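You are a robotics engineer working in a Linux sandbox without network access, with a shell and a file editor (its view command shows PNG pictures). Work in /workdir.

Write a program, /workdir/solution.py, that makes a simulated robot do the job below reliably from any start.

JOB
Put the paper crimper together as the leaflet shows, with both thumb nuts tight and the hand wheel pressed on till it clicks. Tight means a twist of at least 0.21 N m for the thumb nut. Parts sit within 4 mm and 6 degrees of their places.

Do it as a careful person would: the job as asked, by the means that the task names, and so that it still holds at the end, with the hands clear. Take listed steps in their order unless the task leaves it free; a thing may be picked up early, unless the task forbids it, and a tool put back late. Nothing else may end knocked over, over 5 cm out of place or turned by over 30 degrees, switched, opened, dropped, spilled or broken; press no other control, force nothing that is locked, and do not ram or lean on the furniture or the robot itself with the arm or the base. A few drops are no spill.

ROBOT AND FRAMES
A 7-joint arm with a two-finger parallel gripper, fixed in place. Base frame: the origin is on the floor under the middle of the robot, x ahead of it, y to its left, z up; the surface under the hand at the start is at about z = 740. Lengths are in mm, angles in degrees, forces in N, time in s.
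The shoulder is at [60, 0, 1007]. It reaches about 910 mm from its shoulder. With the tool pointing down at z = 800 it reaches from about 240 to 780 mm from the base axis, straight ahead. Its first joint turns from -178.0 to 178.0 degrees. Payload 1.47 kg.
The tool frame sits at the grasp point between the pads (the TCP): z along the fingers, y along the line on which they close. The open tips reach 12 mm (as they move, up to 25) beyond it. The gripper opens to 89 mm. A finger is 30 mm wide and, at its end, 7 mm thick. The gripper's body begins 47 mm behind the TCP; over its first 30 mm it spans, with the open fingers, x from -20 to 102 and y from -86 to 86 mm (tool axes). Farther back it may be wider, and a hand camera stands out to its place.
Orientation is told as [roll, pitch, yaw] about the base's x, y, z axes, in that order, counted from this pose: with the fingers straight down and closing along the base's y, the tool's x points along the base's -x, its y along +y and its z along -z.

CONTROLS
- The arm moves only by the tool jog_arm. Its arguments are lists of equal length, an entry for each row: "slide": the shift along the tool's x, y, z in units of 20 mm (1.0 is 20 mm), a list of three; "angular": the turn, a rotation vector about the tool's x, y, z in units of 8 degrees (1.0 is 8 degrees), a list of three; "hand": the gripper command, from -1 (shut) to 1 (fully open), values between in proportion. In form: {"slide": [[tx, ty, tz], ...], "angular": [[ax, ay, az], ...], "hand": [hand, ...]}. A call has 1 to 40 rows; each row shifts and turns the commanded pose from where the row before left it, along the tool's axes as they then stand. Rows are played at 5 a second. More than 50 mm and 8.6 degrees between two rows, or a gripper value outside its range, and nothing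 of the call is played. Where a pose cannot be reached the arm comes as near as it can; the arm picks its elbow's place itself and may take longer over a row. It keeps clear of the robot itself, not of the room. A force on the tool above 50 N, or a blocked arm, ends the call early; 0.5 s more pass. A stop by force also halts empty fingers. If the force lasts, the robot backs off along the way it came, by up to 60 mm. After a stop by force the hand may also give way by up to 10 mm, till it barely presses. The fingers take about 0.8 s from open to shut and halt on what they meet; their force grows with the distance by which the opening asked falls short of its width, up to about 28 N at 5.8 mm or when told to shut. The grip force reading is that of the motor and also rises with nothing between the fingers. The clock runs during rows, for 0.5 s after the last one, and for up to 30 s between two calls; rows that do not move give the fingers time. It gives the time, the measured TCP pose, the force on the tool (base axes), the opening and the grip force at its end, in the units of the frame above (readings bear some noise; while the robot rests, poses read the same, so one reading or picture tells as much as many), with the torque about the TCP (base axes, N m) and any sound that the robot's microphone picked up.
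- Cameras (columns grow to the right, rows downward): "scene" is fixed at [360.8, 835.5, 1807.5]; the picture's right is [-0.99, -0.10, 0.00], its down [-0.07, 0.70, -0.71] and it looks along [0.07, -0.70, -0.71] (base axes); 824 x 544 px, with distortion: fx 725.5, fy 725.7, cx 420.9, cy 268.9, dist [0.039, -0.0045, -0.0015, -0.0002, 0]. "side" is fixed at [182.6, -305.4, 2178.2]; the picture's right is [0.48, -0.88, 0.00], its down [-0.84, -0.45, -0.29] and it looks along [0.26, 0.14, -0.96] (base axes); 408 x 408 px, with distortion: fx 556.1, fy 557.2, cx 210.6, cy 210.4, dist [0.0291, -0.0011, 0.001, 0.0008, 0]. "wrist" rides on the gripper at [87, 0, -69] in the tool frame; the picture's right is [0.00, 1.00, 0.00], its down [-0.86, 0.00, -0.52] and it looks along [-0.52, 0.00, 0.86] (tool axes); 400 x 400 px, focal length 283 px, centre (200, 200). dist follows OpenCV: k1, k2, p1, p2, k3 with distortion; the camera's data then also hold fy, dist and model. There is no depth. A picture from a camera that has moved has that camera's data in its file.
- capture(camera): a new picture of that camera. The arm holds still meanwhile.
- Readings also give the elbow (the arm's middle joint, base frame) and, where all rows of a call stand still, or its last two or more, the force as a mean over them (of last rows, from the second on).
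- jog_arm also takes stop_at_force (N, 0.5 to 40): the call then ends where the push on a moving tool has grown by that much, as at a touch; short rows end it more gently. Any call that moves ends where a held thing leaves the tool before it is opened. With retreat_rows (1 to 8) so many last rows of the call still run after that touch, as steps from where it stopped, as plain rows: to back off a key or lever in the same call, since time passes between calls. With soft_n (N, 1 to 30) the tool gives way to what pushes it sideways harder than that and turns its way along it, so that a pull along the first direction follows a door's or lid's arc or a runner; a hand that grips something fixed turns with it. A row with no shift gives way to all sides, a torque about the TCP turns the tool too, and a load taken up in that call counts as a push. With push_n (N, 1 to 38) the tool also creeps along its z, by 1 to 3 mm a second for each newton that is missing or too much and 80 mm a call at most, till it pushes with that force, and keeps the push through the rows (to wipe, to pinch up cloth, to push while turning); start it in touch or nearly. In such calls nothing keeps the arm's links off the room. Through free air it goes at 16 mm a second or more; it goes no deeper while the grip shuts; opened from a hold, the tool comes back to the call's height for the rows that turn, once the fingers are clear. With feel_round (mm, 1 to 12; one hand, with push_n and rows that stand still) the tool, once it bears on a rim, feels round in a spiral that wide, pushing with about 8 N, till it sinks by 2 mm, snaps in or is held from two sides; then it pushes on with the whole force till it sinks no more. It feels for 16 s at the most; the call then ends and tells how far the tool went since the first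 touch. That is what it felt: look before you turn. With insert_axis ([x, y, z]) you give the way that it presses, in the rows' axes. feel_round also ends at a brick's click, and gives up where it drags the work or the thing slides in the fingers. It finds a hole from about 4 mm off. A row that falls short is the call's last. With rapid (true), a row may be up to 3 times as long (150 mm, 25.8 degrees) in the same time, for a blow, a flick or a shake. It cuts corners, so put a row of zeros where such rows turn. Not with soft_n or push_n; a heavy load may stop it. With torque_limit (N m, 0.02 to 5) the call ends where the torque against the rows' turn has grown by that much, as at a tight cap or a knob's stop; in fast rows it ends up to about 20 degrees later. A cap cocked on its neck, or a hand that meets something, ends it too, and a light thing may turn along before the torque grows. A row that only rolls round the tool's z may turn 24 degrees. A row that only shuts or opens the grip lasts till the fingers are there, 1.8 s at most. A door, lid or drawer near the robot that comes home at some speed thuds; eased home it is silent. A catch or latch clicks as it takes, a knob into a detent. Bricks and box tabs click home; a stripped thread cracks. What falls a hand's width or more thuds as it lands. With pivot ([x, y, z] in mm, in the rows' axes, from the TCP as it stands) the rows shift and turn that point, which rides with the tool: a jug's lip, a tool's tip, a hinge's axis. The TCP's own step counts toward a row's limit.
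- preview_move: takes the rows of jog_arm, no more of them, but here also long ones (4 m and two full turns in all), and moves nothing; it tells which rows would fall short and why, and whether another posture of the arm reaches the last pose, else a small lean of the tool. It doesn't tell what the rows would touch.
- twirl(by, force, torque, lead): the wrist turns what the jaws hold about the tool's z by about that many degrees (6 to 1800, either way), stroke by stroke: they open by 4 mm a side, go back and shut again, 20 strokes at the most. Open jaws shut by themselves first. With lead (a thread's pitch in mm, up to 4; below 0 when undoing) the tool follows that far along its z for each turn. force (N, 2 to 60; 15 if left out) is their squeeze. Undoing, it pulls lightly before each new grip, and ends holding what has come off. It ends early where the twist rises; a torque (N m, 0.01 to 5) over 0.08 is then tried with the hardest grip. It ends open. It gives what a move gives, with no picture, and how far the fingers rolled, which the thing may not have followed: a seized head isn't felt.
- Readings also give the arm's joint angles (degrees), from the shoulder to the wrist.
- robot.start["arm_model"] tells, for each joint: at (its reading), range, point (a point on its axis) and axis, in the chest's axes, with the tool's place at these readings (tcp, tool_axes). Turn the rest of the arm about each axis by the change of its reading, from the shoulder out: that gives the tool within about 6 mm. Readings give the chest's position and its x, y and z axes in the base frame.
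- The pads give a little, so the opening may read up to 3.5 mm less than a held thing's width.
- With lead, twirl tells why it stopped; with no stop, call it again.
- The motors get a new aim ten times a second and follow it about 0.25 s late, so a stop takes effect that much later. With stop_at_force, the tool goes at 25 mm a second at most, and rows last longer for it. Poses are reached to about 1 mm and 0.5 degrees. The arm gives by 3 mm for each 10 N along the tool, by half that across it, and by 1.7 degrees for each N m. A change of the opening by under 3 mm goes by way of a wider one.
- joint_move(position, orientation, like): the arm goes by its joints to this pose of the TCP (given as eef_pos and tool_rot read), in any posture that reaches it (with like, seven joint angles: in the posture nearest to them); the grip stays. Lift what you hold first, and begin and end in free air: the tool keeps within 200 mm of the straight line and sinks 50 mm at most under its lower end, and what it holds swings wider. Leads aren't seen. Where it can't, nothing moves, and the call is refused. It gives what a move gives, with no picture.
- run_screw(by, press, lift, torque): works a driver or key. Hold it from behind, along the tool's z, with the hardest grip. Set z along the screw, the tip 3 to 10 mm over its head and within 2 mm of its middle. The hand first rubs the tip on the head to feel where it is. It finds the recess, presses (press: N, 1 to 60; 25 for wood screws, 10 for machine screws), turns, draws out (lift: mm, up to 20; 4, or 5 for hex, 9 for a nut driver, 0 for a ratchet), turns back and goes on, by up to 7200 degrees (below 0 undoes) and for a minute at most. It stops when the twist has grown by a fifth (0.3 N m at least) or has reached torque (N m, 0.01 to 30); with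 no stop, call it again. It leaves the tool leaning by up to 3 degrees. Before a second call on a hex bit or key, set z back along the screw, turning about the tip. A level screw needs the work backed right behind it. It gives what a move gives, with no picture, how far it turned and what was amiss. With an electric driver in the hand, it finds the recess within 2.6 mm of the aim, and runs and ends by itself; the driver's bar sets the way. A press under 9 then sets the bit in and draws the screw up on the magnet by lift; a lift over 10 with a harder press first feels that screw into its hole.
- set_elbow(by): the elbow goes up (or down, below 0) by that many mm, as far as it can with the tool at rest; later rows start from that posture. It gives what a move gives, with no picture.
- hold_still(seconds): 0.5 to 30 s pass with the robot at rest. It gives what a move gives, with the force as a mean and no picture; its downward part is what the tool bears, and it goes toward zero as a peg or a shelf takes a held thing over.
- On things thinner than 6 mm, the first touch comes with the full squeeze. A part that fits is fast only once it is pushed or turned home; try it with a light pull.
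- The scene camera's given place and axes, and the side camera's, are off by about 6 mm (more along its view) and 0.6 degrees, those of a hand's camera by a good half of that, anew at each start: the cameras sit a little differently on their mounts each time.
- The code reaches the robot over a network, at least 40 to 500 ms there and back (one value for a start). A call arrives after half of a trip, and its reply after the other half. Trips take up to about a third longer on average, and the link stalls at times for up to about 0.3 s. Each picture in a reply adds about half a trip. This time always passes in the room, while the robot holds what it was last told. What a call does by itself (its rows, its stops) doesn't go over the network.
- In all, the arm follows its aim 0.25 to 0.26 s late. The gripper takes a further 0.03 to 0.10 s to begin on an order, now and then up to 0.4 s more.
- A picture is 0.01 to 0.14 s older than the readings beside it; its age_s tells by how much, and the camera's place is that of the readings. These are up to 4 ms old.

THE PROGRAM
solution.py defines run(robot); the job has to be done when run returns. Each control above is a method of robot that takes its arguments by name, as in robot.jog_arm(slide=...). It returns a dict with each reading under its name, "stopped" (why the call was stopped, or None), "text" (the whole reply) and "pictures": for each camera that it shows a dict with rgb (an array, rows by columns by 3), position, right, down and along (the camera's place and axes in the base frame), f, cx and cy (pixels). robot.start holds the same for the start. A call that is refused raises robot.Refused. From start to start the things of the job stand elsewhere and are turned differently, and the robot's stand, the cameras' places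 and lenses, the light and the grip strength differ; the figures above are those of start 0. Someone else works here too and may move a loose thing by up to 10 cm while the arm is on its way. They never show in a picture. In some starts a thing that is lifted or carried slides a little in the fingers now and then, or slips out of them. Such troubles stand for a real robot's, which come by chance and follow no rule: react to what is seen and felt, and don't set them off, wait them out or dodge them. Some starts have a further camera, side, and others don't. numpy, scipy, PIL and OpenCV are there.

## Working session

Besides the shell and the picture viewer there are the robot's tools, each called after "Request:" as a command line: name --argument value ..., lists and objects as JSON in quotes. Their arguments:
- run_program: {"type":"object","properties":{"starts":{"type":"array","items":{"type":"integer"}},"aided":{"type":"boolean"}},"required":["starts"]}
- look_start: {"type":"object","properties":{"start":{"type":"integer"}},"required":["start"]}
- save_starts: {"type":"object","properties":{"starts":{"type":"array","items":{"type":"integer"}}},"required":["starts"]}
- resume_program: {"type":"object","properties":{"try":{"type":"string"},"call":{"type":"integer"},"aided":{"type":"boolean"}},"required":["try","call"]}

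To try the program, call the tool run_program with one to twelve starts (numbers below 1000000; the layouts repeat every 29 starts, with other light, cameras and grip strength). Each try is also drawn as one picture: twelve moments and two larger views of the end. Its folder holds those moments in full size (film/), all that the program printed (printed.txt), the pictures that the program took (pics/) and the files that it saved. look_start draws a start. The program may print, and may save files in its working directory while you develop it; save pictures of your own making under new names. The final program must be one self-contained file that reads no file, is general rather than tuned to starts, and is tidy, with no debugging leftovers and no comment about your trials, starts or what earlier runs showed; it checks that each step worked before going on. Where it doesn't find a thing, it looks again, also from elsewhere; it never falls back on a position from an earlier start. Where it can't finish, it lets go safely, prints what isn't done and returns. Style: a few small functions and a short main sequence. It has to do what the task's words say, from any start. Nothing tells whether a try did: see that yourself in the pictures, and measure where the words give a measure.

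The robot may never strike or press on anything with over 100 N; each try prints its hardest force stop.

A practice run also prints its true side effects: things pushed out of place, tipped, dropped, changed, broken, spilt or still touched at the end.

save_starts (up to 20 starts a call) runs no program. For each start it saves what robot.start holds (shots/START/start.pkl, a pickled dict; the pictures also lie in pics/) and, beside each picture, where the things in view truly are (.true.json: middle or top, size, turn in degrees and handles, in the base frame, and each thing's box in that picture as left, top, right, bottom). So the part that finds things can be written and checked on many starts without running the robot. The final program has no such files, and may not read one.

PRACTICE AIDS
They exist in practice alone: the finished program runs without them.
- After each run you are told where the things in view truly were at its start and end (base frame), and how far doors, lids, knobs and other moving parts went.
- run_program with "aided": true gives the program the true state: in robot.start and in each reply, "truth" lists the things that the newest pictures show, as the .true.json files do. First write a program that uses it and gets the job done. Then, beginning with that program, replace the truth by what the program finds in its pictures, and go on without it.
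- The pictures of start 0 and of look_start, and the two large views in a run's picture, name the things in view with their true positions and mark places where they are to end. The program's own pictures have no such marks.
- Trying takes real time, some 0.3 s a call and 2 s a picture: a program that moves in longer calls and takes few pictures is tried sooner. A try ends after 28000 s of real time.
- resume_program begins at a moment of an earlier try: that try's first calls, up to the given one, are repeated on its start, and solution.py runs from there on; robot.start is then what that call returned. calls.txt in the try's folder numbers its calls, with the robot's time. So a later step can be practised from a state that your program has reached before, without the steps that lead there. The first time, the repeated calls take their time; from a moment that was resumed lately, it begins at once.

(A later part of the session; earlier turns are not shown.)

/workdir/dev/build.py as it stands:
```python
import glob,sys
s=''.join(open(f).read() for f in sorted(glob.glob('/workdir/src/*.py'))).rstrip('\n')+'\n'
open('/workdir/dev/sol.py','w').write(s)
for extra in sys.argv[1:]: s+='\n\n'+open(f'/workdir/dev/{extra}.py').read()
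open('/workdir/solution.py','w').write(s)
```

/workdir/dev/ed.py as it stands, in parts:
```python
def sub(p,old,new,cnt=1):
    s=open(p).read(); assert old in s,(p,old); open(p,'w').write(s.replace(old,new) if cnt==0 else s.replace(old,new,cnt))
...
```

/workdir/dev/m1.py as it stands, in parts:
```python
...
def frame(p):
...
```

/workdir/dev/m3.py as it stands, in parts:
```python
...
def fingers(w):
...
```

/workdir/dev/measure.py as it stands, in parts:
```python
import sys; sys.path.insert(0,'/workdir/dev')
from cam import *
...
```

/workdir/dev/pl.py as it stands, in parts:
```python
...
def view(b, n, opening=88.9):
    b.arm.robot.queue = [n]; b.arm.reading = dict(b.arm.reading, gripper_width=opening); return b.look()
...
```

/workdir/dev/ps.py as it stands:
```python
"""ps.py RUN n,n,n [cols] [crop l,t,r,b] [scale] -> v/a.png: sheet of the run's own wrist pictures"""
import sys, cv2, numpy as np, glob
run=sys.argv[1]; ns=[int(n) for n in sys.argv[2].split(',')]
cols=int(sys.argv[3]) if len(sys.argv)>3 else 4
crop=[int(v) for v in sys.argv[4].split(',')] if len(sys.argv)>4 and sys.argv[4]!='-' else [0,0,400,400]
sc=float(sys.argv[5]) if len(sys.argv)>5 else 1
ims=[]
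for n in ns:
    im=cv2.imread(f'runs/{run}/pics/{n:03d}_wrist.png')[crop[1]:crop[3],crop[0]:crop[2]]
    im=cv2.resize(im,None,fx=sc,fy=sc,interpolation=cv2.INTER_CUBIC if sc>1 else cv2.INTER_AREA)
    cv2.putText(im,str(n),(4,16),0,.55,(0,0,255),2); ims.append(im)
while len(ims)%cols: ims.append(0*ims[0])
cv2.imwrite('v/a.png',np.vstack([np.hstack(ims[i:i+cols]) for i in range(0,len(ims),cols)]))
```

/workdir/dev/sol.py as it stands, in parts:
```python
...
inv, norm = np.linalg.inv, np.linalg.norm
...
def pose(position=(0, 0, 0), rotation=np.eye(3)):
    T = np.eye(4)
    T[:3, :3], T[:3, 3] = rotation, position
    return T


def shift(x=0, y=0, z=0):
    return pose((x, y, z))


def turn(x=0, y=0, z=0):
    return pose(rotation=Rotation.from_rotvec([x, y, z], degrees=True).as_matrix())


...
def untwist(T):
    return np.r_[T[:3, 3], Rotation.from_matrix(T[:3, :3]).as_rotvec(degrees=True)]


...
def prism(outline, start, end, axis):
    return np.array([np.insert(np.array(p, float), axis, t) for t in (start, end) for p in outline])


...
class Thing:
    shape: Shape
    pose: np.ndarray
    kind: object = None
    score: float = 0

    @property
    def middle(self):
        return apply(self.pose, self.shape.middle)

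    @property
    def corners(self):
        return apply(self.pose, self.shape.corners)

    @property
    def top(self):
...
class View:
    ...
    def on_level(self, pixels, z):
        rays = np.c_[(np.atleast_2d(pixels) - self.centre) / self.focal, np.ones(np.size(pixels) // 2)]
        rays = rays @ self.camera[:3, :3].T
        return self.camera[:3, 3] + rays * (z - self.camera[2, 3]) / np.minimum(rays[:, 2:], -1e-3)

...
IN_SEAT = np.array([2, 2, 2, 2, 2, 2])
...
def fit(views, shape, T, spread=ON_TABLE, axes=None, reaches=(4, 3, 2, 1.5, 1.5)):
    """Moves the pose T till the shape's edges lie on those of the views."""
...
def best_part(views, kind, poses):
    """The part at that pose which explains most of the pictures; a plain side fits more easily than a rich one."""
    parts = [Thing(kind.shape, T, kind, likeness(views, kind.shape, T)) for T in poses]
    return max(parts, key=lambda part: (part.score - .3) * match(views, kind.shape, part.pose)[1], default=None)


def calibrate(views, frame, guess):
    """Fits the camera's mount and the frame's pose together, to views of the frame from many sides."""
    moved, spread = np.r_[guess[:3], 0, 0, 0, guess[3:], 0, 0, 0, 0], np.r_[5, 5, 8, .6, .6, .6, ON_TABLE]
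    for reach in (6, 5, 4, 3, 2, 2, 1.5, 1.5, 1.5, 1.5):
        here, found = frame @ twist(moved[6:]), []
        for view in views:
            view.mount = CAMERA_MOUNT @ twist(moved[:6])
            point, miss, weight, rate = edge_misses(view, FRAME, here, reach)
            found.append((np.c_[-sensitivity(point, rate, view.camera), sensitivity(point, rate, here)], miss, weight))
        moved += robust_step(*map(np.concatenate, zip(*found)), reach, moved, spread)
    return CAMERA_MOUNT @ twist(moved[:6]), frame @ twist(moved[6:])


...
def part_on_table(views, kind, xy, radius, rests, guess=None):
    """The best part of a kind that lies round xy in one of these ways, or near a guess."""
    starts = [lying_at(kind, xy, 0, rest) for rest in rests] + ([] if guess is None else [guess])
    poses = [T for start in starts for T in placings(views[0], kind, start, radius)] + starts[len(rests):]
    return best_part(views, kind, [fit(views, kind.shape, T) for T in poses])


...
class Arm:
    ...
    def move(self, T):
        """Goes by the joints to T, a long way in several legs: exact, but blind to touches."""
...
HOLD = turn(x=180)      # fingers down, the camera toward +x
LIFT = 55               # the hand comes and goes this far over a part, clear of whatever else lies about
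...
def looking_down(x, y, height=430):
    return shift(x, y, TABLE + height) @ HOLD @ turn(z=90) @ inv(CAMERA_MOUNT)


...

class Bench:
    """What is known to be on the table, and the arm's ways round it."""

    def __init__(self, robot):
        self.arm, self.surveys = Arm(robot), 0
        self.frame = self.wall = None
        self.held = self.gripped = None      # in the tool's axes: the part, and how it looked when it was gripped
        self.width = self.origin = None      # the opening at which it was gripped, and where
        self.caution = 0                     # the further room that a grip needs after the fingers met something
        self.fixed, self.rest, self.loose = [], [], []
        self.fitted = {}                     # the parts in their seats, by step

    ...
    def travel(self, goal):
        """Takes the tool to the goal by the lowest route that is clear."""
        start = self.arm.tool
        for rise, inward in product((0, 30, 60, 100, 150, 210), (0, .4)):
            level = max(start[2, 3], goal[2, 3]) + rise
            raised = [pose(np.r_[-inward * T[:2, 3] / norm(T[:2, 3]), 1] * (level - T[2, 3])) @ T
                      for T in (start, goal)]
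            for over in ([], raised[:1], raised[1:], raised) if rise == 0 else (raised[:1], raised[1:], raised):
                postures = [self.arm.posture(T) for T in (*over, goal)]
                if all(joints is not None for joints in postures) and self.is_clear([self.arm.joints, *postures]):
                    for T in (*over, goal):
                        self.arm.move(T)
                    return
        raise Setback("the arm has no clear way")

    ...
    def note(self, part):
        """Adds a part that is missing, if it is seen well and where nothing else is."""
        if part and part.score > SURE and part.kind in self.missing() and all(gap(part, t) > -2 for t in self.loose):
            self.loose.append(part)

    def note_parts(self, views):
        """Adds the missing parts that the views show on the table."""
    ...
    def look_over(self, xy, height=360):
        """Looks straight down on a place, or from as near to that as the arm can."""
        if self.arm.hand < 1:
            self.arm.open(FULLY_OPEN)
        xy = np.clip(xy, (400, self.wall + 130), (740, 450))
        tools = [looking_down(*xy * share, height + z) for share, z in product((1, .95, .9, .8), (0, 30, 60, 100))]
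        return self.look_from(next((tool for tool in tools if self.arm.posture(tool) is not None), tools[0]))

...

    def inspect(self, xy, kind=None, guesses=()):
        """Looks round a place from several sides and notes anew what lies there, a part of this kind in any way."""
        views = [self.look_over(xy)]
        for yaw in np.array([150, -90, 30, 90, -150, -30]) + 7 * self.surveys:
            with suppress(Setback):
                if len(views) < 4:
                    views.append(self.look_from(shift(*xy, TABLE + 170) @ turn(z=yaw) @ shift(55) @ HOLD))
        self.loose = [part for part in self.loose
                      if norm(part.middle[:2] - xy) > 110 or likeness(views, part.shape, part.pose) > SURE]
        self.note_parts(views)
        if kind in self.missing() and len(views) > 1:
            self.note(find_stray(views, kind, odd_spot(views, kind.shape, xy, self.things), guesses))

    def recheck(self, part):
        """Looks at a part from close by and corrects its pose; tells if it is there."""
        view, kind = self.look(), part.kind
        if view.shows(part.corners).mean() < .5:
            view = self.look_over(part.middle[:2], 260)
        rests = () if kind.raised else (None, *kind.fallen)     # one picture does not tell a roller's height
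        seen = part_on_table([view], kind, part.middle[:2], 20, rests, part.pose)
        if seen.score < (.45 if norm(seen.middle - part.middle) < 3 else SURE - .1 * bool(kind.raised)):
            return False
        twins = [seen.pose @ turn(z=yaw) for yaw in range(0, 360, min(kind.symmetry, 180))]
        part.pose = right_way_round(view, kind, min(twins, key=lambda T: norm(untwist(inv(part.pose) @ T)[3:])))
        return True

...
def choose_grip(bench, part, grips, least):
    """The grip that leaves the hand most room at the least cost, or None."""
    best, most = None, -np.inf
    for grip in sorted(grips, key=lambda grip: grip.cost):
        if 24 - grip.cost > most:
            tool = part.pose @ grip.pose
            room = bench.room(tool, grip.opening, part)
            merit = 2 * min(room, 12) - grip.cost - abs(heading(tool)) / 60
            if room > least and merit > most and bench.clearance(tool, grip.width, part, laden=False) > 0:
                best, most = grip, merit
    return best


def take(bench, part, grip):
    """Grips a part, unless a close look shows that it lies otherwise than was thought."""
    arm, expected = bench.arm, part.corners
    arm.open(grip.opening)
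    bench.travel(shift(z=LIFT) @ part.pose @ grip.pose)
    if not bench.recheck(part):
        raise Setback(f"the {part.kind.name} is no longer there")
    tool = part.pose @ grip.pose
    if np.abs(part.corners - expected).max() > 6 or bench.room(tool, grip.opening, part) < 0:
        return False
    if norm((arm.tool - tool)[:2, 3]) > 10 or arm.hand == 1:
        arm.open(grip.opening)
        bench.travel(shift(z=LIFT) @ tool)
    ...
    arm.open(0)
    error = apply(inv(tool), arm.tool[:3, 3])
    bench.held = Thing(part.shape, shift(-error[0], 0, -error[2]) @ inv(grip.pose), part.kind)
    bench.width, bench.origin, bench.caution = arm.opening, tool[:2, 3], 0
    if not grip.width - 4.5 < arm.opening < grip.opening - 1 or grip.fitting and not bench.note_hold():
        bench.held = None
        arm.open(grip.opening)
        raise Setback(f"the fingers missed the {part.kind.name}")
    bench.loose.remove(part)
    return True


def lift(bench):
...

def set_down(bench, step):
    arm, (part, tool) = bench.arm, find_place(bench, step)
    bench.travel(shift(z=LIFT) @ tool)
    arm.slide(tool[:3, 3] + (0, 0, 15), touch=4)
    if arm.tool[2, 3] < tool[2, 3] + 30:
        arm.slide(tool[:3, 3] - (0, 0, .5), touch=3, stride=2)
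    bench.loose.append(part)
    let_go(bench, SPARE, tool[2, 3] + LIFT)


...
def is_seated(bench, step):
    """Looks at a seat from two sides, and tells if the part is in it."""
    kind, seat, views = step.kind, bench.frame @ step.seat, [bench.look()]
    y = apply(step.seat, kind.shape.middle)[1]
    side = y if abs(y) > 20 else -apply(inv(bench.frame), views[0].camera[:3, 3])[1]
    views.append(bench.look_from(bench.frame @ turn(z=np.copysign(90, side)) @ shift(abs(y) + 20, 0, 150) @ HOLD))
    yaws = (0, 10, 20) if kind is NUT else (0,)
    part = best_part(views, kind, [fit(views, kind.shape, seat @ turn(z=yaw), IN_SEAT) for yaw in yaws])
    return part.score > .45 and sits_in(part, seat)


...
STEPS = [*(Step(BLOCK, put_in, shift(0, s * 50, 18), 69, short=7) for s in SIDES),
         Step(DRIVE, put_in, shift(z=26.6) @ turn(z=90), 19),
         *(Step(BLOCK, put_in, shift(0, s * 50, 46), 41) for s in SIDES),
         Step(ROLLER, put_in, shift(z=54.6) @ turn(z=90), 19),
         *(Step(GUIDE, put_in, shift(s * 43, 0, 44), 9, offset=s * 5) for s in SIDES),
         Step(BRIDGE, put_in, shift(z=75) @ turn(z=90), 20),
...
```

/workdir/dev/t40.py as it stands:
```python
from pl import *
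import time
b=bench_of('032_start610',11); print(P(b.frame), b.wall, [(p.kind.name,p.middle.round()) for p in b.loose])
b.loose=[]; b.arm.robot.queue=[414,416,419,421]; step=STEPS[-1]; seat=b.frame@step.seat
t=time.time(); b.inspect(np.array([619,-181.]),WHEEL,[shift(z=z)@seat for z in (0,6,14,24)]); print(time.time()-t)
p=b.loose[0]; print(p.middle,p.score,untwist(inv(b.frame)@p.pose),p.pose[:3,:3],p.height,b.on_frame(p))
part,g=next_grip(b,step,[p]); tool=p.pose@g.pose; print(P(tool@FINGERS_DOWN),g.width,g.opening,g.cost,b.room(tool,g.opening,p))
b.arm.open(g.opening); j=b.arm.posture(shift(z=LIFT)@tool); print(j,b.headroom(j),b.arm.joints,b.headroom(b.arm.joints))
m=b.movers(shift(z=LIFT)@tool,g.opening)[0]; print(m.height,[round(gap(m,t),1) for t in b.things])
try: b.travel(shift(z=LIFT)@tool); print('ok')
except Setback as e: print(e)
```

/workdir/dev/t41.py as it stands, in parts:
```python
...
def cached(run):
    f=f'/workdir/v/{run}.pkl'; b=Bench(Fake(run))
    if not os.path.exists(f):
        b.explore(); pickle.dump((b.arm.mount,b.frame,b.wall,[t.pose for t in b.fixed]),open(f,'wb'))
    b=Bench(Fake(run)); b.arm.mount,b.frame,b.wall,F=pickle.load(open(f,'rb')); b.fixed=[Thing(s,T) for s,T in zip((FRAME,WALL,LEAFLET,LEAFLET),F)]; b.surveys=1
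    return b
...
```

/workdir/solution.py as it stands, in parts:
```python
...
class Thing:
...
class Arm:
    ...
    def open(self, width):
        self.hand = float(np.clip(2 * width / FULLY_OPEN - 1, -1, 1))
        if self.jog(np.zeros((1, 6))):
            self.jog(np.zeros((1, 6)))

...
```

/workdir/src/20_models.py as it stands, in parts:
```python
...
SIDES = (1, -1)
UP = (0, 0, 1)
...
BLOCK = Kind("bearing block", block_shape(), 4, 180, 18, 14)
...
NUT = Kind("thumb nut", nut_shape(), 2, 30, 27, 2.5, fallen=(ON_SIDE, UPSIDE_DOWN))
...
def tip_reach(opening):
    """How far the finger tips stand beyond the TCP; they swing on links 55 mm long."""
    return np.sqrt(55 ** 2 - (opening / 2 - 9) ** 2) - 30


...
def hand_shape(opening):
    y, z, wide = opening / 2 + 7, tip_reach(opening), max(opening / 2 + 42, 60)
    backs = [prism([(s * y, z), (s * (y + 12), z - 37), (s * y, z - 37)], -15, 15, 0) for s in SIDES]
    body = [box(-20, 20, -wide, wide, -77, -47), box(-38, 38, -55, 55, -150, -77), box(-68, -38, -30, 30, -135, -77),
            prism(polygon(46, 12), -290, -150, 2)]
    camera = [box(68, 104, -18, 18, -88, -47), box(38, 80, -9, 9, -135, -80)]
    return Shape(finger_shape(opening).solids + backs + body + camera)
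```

```bash
cd /workdir/dev; cat ed.py; cat drops.py; cat nook.py; cat > /tmp/e.py <<'E'
import sys; sys.path.insert(0,'/workdir/dev')
from ed import *
sub(G,"""    score: float = 0

""","""    score: float = 0
    sure: bool = False      # of which way up it lies

""")
sub(V,"""def calibrate(views""",'''def look_alikes(kind, T):
    """A pose, and those of the part turned over that leave its outline much the same."""
    middle, step = kind.shape.middle, {BLOCK: 90, NUT: 180}.get(kind, 360)
    return [T @ pose(middle) @ turn(y=angle) @ pose(-middle) for angle in range(0, 360, step)]


def calibrate(views''')
sub(B,"""class Bench:""",'''def ways_up(T):
    """The hand can leave a pose straight up, toward the robot, or back along its fingers."""
    return np.array([UP, [*-.4 * T[:2, 3] / norm(T[:2, 3]), 1], [*-T[:2, 2], 1]])


class Bench:''')
sub(B,"""        for rise, inward in product((0, 30, 60, 100, 150, 210), (0, .4)):
            level = max(start[2, 3], goal[2, 3]) + rise
            raised = [pose(np.r_[-inward * T[:2, 3] / norm(T[:2, 3]), 1] * (level - T[2, 3])) @ T
                      for T in (start, goal)]
""","""        for rise, way in product((0, 30, 60, 100, 150, 210), range(3)):
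            level = max(start[2, 3], goal[2, 3]) + rise
            raised = [pose(ways_up(T)[way] * (level - T[2, 3])) @ T for T in (start, goal)]
""")
sub(B,"""        self.fixed, self.rest, self.loose = [], [], []
""","""        self.tried = []                      # the tool's poses for the grips that have come to nothing
        self.fixed, self.rest, self.loose = [], [], []
""")
sub(B,'''    def inspect(self, xy, kind=None, guesses=()):
        """Looks round a place from several sides and notes anew what lies there, a part of this kind in any way."""
        views = [self.look_over(xy)]
''','''    def look_round(self, xy):
        """Views of a place from above and from three sides."""
        views = [self.look_over(xy)]
''')
sub(B,"""@ shift(55) @ HOLD))
        self.loose =""",'''@ shift(55) @ HOLD))
        return views

    def inspect(self, xy, kind=None, guesses=()):
        """Notes anew what lies round a place, and a part of this kind in whatever way it lies."""
        views = self.look_round(xy)
        self.loose =''')
sub(B,"""        seen = part_on_table([view], kind, part.middle[:2], 20, rests, part.pose)
""","""        seen = part_on_table([view], kind, part.middle[:2], 20, rests, part.pose)
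        if not part.sure or norm((seen.pose - part.pose)[2]) > .1:
            views, part.sure = [view, *self.look_round(part.middle[:2])], True
            seen = part_on_table(views, kind, part.middle[:2], 20, (None, *kind.fallen), part.pose)
            seen = best_part(views, kind, [fit(views, kind.shape, T) for T in look_alikes(kind, seen.pose)])
""")
sub(B,"""            self.loose.append(part)

    def note_parts""","""            part.sure = self.surveys == 0
            self.loose.append(part)

    def note_parts""")
sub(W,"""            room = bench.room(tool, grip.opening, part)
            merit""","""            if sum(np.abs(untwist(inv(tool) @ T)).max() < 10 for T in bench.tried) > 2:
                continue
            room = bench.room(tool, grip.opening, part)
            merit""")
sub(W,"""    arm, expected = bench.arm, part.corners
""","""    arm, expected = bench.arm, part.corners
    bench.tried.append(part.pose @ grip.pose)
""")
sub(W,"""    bench.loose.remove(part)
    return True
""","""    bench.loose.remove(part)
    bench.tried.clear()
    return True
""")
sub(W,"""            set_down(bench, step)
    raise""","""            set_down(bench, step)
            bench.loose[-1].sure = part.upright
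    raise""")
sub(W,"""    yaws = (0, 10, 20) if kind is NUT else (0,)
    part = best_part(views, kind, [fit(views, kind.shape, seat @ turn(z=yaw), IN_SEAT) for yaw in yaws])
""","""    poses = [seat @ turn(z=yaw) for yaw in (0, 10, 20)] if kind is NUT else look_alikes(kind, seat)
    part = best_part(views, kind, [fit(views, kind.shape, T, IN_SEAT) for T in poses])
""")
E
python /tmp/e.py; python t40.py | tail -4
```

```text
def sub(p,old,new,cnt=1):
    s=open(p).read(); assert old in s,(p,old); open(p,'w').write(s.replace(old,new) if cnt==0 else s.replace(old,new,cnt))
def between(p,a,b,new):
    s=open(p).read(); i=s.index(a); j=s.index(b,i) if b else len(s); open(p,'w').write(s[:i]+new+s[j:])
G,M,V,A,B,W=('/workdir/src/'+n for n in ('10_geometry.py','20_models.py','30_vision.py','40_arm.py','50_bench.py','60_work.py'))
# ======== dev: opens the fingers at random moments of carrying, to test the recovery
_rng, _DROPS, _PLAN = np.random.default_rng(), [0], [None]
_lift0, _take0 = lift, take
def take(bench, part, grip):
    _PLAN[0] = grip.fitting; return _take0(bench, part, grip)
def lift(bench):
    r = _lift0(bench); part = bench.held
    if _PLAN[0] and _DROPS[0] < _MAXDROPS and _rng.random() < _PDROP.get(part.kind.name, .3):
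        _DROPS[0] += 1
        mode = _rng.choice(_MODES if part.kind is not BRIDGE else ['tilt', 'tilt', 'pass']); arm = bench.arm; T = arm.tool
        if mode == 'tilt':
            try:
                xy = bench.free_spots(bench.held)[_rng.integers(8)]; lean = _rng.uniform(35, 65); d = _rng.normal(size=2)
                if part.kind in (DRIVE, ROLLER): lean = 5
                G = shift(*xy, TABLE + _rng.uniform(105, 125)) @ turn(z=np.degrees(np.arctan2(xy[1], xy[0] - 60))) @ turn(y=-lean) @ HOLD @ turn(z=_rng.choice([0, 0, 50, -50, 90]))
                bench.travel(G)
            except Setback: pass
            _drop(bench, np.zeros(3), mode)
        else:
            step = steps_left(bench)[0]
            seats = [bench.frame @ step.seat @ turn(z=yaw) for yaw in range(0, 360, step.kind.symmetry)]
            seat = min(seats, key=lambda seat: abs(heading(seat @ inv(bench.held.pose))))
            G = shift(z=128 - step.seat[2, 3]) @ seat @ inv(bench.held.pose)
            way = np.r_[(G - T)[:2, 3], 0]; u = way / norm(way)
            short = 0 if mode == 'seat' else _rng.uniform(20, 110)
            bench.travel(pose(-u * short) @ G)
            _drop(bench, u * (0 if mode == 'seat' else _rng.uniform(3, 18)), mode)
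    return r
def _drop(bench, v, mode):
    arm = bench.arm; row = list(arm.tool[:3, :3].T @ v / 20); h = min(1, 2 * (arm.opening + 10) / FULLY_OPEN - 1); name = bench.held.kind.name
    arm.reading = arm.robot.jog_arm(slide=[row] * 3 + [[0, 0, 0]] * 3, angular=[[0, 0, 0]] * 6, hand=[-1, h, h, h, h, h]); arm.aim = arm.tool
    log(f'   @{_N[0]} DROPPED {mode} {name} at {apply(inv(bench.frame), arm.tool[:3, 3]).round()}')
    raise Setback('dev drop')
_MAXDROPS, _MODES = 4, ['pass', 'pass', 'seat', 'tilt', 'tilt']
_PDROP = {'bearing block': .15, 'thumb nut': .5, 'hand wheel': .5, 'paper guide': .35, 'bridge plate': .6, 'drive roller': .2, 'top roller': .2}
# ======== dev: lets parts fall into nooks, to test the recovery
_rng, _DONE, _PLAN = np.random.default_rng(), set(), [None]
_lift0, _take0 = lift, take
def take(bench, part, grip):
    _PLAN[0] = grip.fitting; return _take0(bench, part, grip)
def lift(bench):
    r = _lift0(bench); part = bench.held; k = len(bench.fitted); arm = bench.arm
    if _PLAN[0] and k in (0, 1, 9, 10, 11) and k not in _DONE and _rng.random() < .8:
        _DONE.add(k)
        xy = _rng.uniform((-17, -25), (17, 25)) if k < 2 else _rng.uniform((86, -35), (92, 35)) + (8 * (k == 11), 0)
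        for z, yaw in product(range(12 if k < 2 else 2, 90, 4), _rng.permutation(24) * 15):
            G = bench.frame @ shift(*xy, z) @ turn(z=yaw) @ inv(part.pose)
            if bench.room(G, arm.opening + 8, laden=True) > 2: break
        else: return r
        G = shift(z=_rng.uniform(0, 25) * (k < 2)) @ G
        bench.travel(shift(z=LIFT) @ G); arm.slide(G[:3, 3], touch=4); arm.open(arm.opening + 8); arm.hand = -1 if False else arm.hand
        log(f'   @{_N[0]} DROPPED {part.kind.name} at {xy.round()} from {z}')
        raise Setback('dev drop')
    return r
[ 623.  -162.6  777.8    1.    52.   -85.8] 35.29219814193118 49.29219814193118 14.945488815788991 11.83933204314151
[ -32.34   56.93    0.     61.75   40.25   95.99 -134.75] 11.831159783929166 [ -12.9    21.27    0.     98.73   -0.     59.99 -109.89] 14
66.63659073340818 [4.1, 30, 30, 30, 30, 18.5, 30, 30, 24.2, 30, 16.1, 22.1, 30, 30, 6.2, 30, 11.8]
the arm has no clear way
```

```bash
cd /workdir/dev; cat > /tmp/e.py <<'E'
import sys; sys.path.insert(0,'/workdir/dev')
from ed import *
sub(M,"""    y, z, wide = opening / 2 + 7, tip_reach(opening), max(opening / 2 + 42, 60)
    backs = [prism([(s * y, z), (s * (y + 12), z - 37), (s * y, z - 37)], -15, 15, 0) for s in SIDES]
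""","""    y, z, wide = opening / 2, tip_reach(opening), max(opening / 2 + 42, 60)
    taper = np.array([(y, z), (y + 7, z), (y + 19, z - 37), (y, z - 37)])
    backs = [prism(taper * (s, 1), -15, 15, 0) for s in SIDES]
""")
E
python /tmp/e.py; cat >> t40.py <<'E'
import pl
for w in ([0,0,0],[1,1,1],[2,2,2]):
    b.arm.move(looking_down(619,-181,360)); W0=ways_up; pl.ways_up=lambda T: W0(T)[w]
    try: b.travel(shift(z=LIFT)@tool); print(w,'ok')
    except Setback as e: print(w,e)
    pl.ways_up=W0
E
python t40.py | tail -7; cat t33.py
```

```text
[ 623.  -162.6  777.8    1.    52.   -85.8] 35.29219814193118 49.29219814193118 14.945488815788991 11.83933204314151
[ -32.34   56.93    0.     61.75   40.25   95.99 -134.75] 11.831159783929166 [ -12.9    21.27    0.     98.73   -0.     59.99 -109.89] 14
66.63659073340818 [16.7, 30, 30, 30, 30, 22.6, 30, 30, 24.2, 30, 16.9, 22.1, 30, 30, 10.9, 30, 11.8]
ok
[0, 0, 0] ok
[1, 1, 1] ok
[2, 2, 2] ok
from t32 import *
import sys
rng=np.random.default_rng(int(sys.argv[1])); run=sys.argv[2]; T0=time.time()
b=bench_at(run,9999); b.rest=[]
print('frame',b.frame[:2,3].round(),'leaflet',apply(inv(b.frame),b.fixed[2].pose[:3,3]).round(),flush=True)
while time.time()-T0<540:
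    k=rng.choice([0,1,3,4,6,7,9,10,11]); step=STEPS[k]; kind=step.kind
    b.fitted={s:Thing(s.kind.shape,b.frame@s.seat,s.kind) for s in STEPS[:k]}
    for _ in range(200):
        b.loose=[]
        rests=(None,*kind.fallen); rest=rests[rng.integers(len(rests))]
        xy=apply(b.frame,[*rng.uniform((-110,-115),(140,115)),0])[:2]
        T=lying_at(kind,xy,rng.uniform(0,360),rest)
        if np.abs(apply(inv(b.frame),[*xy,0])[:2]).max()<68: T=shift(z=10.3)@T
        p=Thing(kind.shape,T,kind)
        if all(gap(p,t)>0 for t in b.things): break
    b.loose=[p]; t=time.time()
    _,g=next_grip(b,step,[p])
    print(k,kind.name,apply(inv(b.frame),p.middle).round(),p.pose[2,:3].round(),round(heading(p.pose)),'GRIP' if g else 'NOGRIP '+plan(b,p),f'{time.time()-t:.0f}s',flush=True)
```

```bash
cd /workdir
python - <<'E'
import re
s=open('dev/drops.py').read()
s=s[:s.index('_MAXDROPS, _MODES =')]+"""_MAXDROPS, _MODES = 2, ['pass', 'pass', 'pass', 'seat', 'tilt', 'tilt']
_PDROP = {'bearing block': .17, 'thumb nut': .4, 'hand wheel': .7, 'paper guide': .17, 'bridge plate': .25, 'drive roller': .1, 'top roller': .12}
"""
open('dev/drops.py','w').write(s)
E
sed -i 's/^_wrap(Bench, .recheck.*/&\n_wrap(Bench, "look_round", lambda r, b, xy: f"ROUND {np.round(xy)} {len(r)}")/' dev/harness.py; python dev/build.py harness drops; python -c "import ast;ast.parse(open('solution.py').read())"; cat dev/sum.py; cat dev/s.sh
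```

```text
"""sum.py RUN: short digest of each try's log"""
import sys,glob,re
for d in sorted(glob.glob(f'/workdir/runs/{sys.argv[1]}_start*'),key=lambda s:int(s.split('start')[-1])):
    n=int(d.split('start')[-1])
    try: L=open(d+'/log.txt').read().split('\n')
    except FileNotFoundError: print(n,'no log'); continue
    t=[l.split()[1] for l in L if l.startswith('#')]
    print(f'{n}(L{n%29}) {t[-1]} fitted {sum("===== True" in l for l in L)} setdowns {sum("SETDOWN" in l for l in L)}',open(d+'/printed.txt').read().strip()[:110])
    for l in L:
        if 'dev drop' in l or 'no clear way' in l and 'SETBACK' in l: pass
        elif 'DROPPED' in l or 'TIPOVER' in l or 'REVIEW' in l and 'REVIEW 9' not in l or 'STRAY' in l or 'recheck' in l and (' up 1' not in l or 'tilt' in l and int(l.split()[-1])>10 and 'wheel' not in l and 'roller' not in l): print('     ',re.sub(r'\[[^]]*\] up','up',l.strip())[:110])
        elif 'SETBACK' in l or 'Error' in l: print('     ',l.strip().replace('!!!!! SETBACK','')[:130])
        elif 'SUNK' in l: print('     ',l.strip()[:100])
        elif 'feel_round' in l: print('     ',l.split()[0],'feel')
        elif 'heard' in l and 'snap' not in l: print('     ',l.split()[0],l[l.index('heard'):][:60])
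s () 
{ 
    awk -v a=$2 -v b=$3 '{n=$1; gsub(/[#@]/,"",n); if (n+0>=a && n+0<=b) print}' runs/$1/log.txt | cut -c1-${4:-210} | sed 's/the commanded pose is now the measured one//; s/ \+/ /g'
}
```

```bash
cd /workdir/dev; cat > t42.py <<'E'
from t41 import *
import time
b=cached('032_start606'); b.fitted={s:Thing(s.kind.shape,b.frame@s.seat,s.kind) for s in STEPS[:4]}
V=[view(b,n) for n in (481,484,487,490)]; p=part_on_table(V,BLOCK,V[0].on_level((207,195),754)[0,:2],20,(None,))
for first in (471,477,495):
    q=Thing(p.shape,p.pose,BLOCK); b.arm.move(looking_down(650,200,360)); b.arm.open(32); b.arm.robot.queue=[first,481,484,487,490]; t=time.time()
    print(b.recheck(q),q.pose[2],q.sure,b.arm.robot.queue,time.time()-t)
E
python t42.py
```

```text
True [ -0.   0.  -1. 768.] True [] 3.543053388595581
True [  0.   0.  -1. 768.] True [] 3.9541678428649902
True [ -0.  -0.  -1. 768.] True [] 4.568473815917969
```

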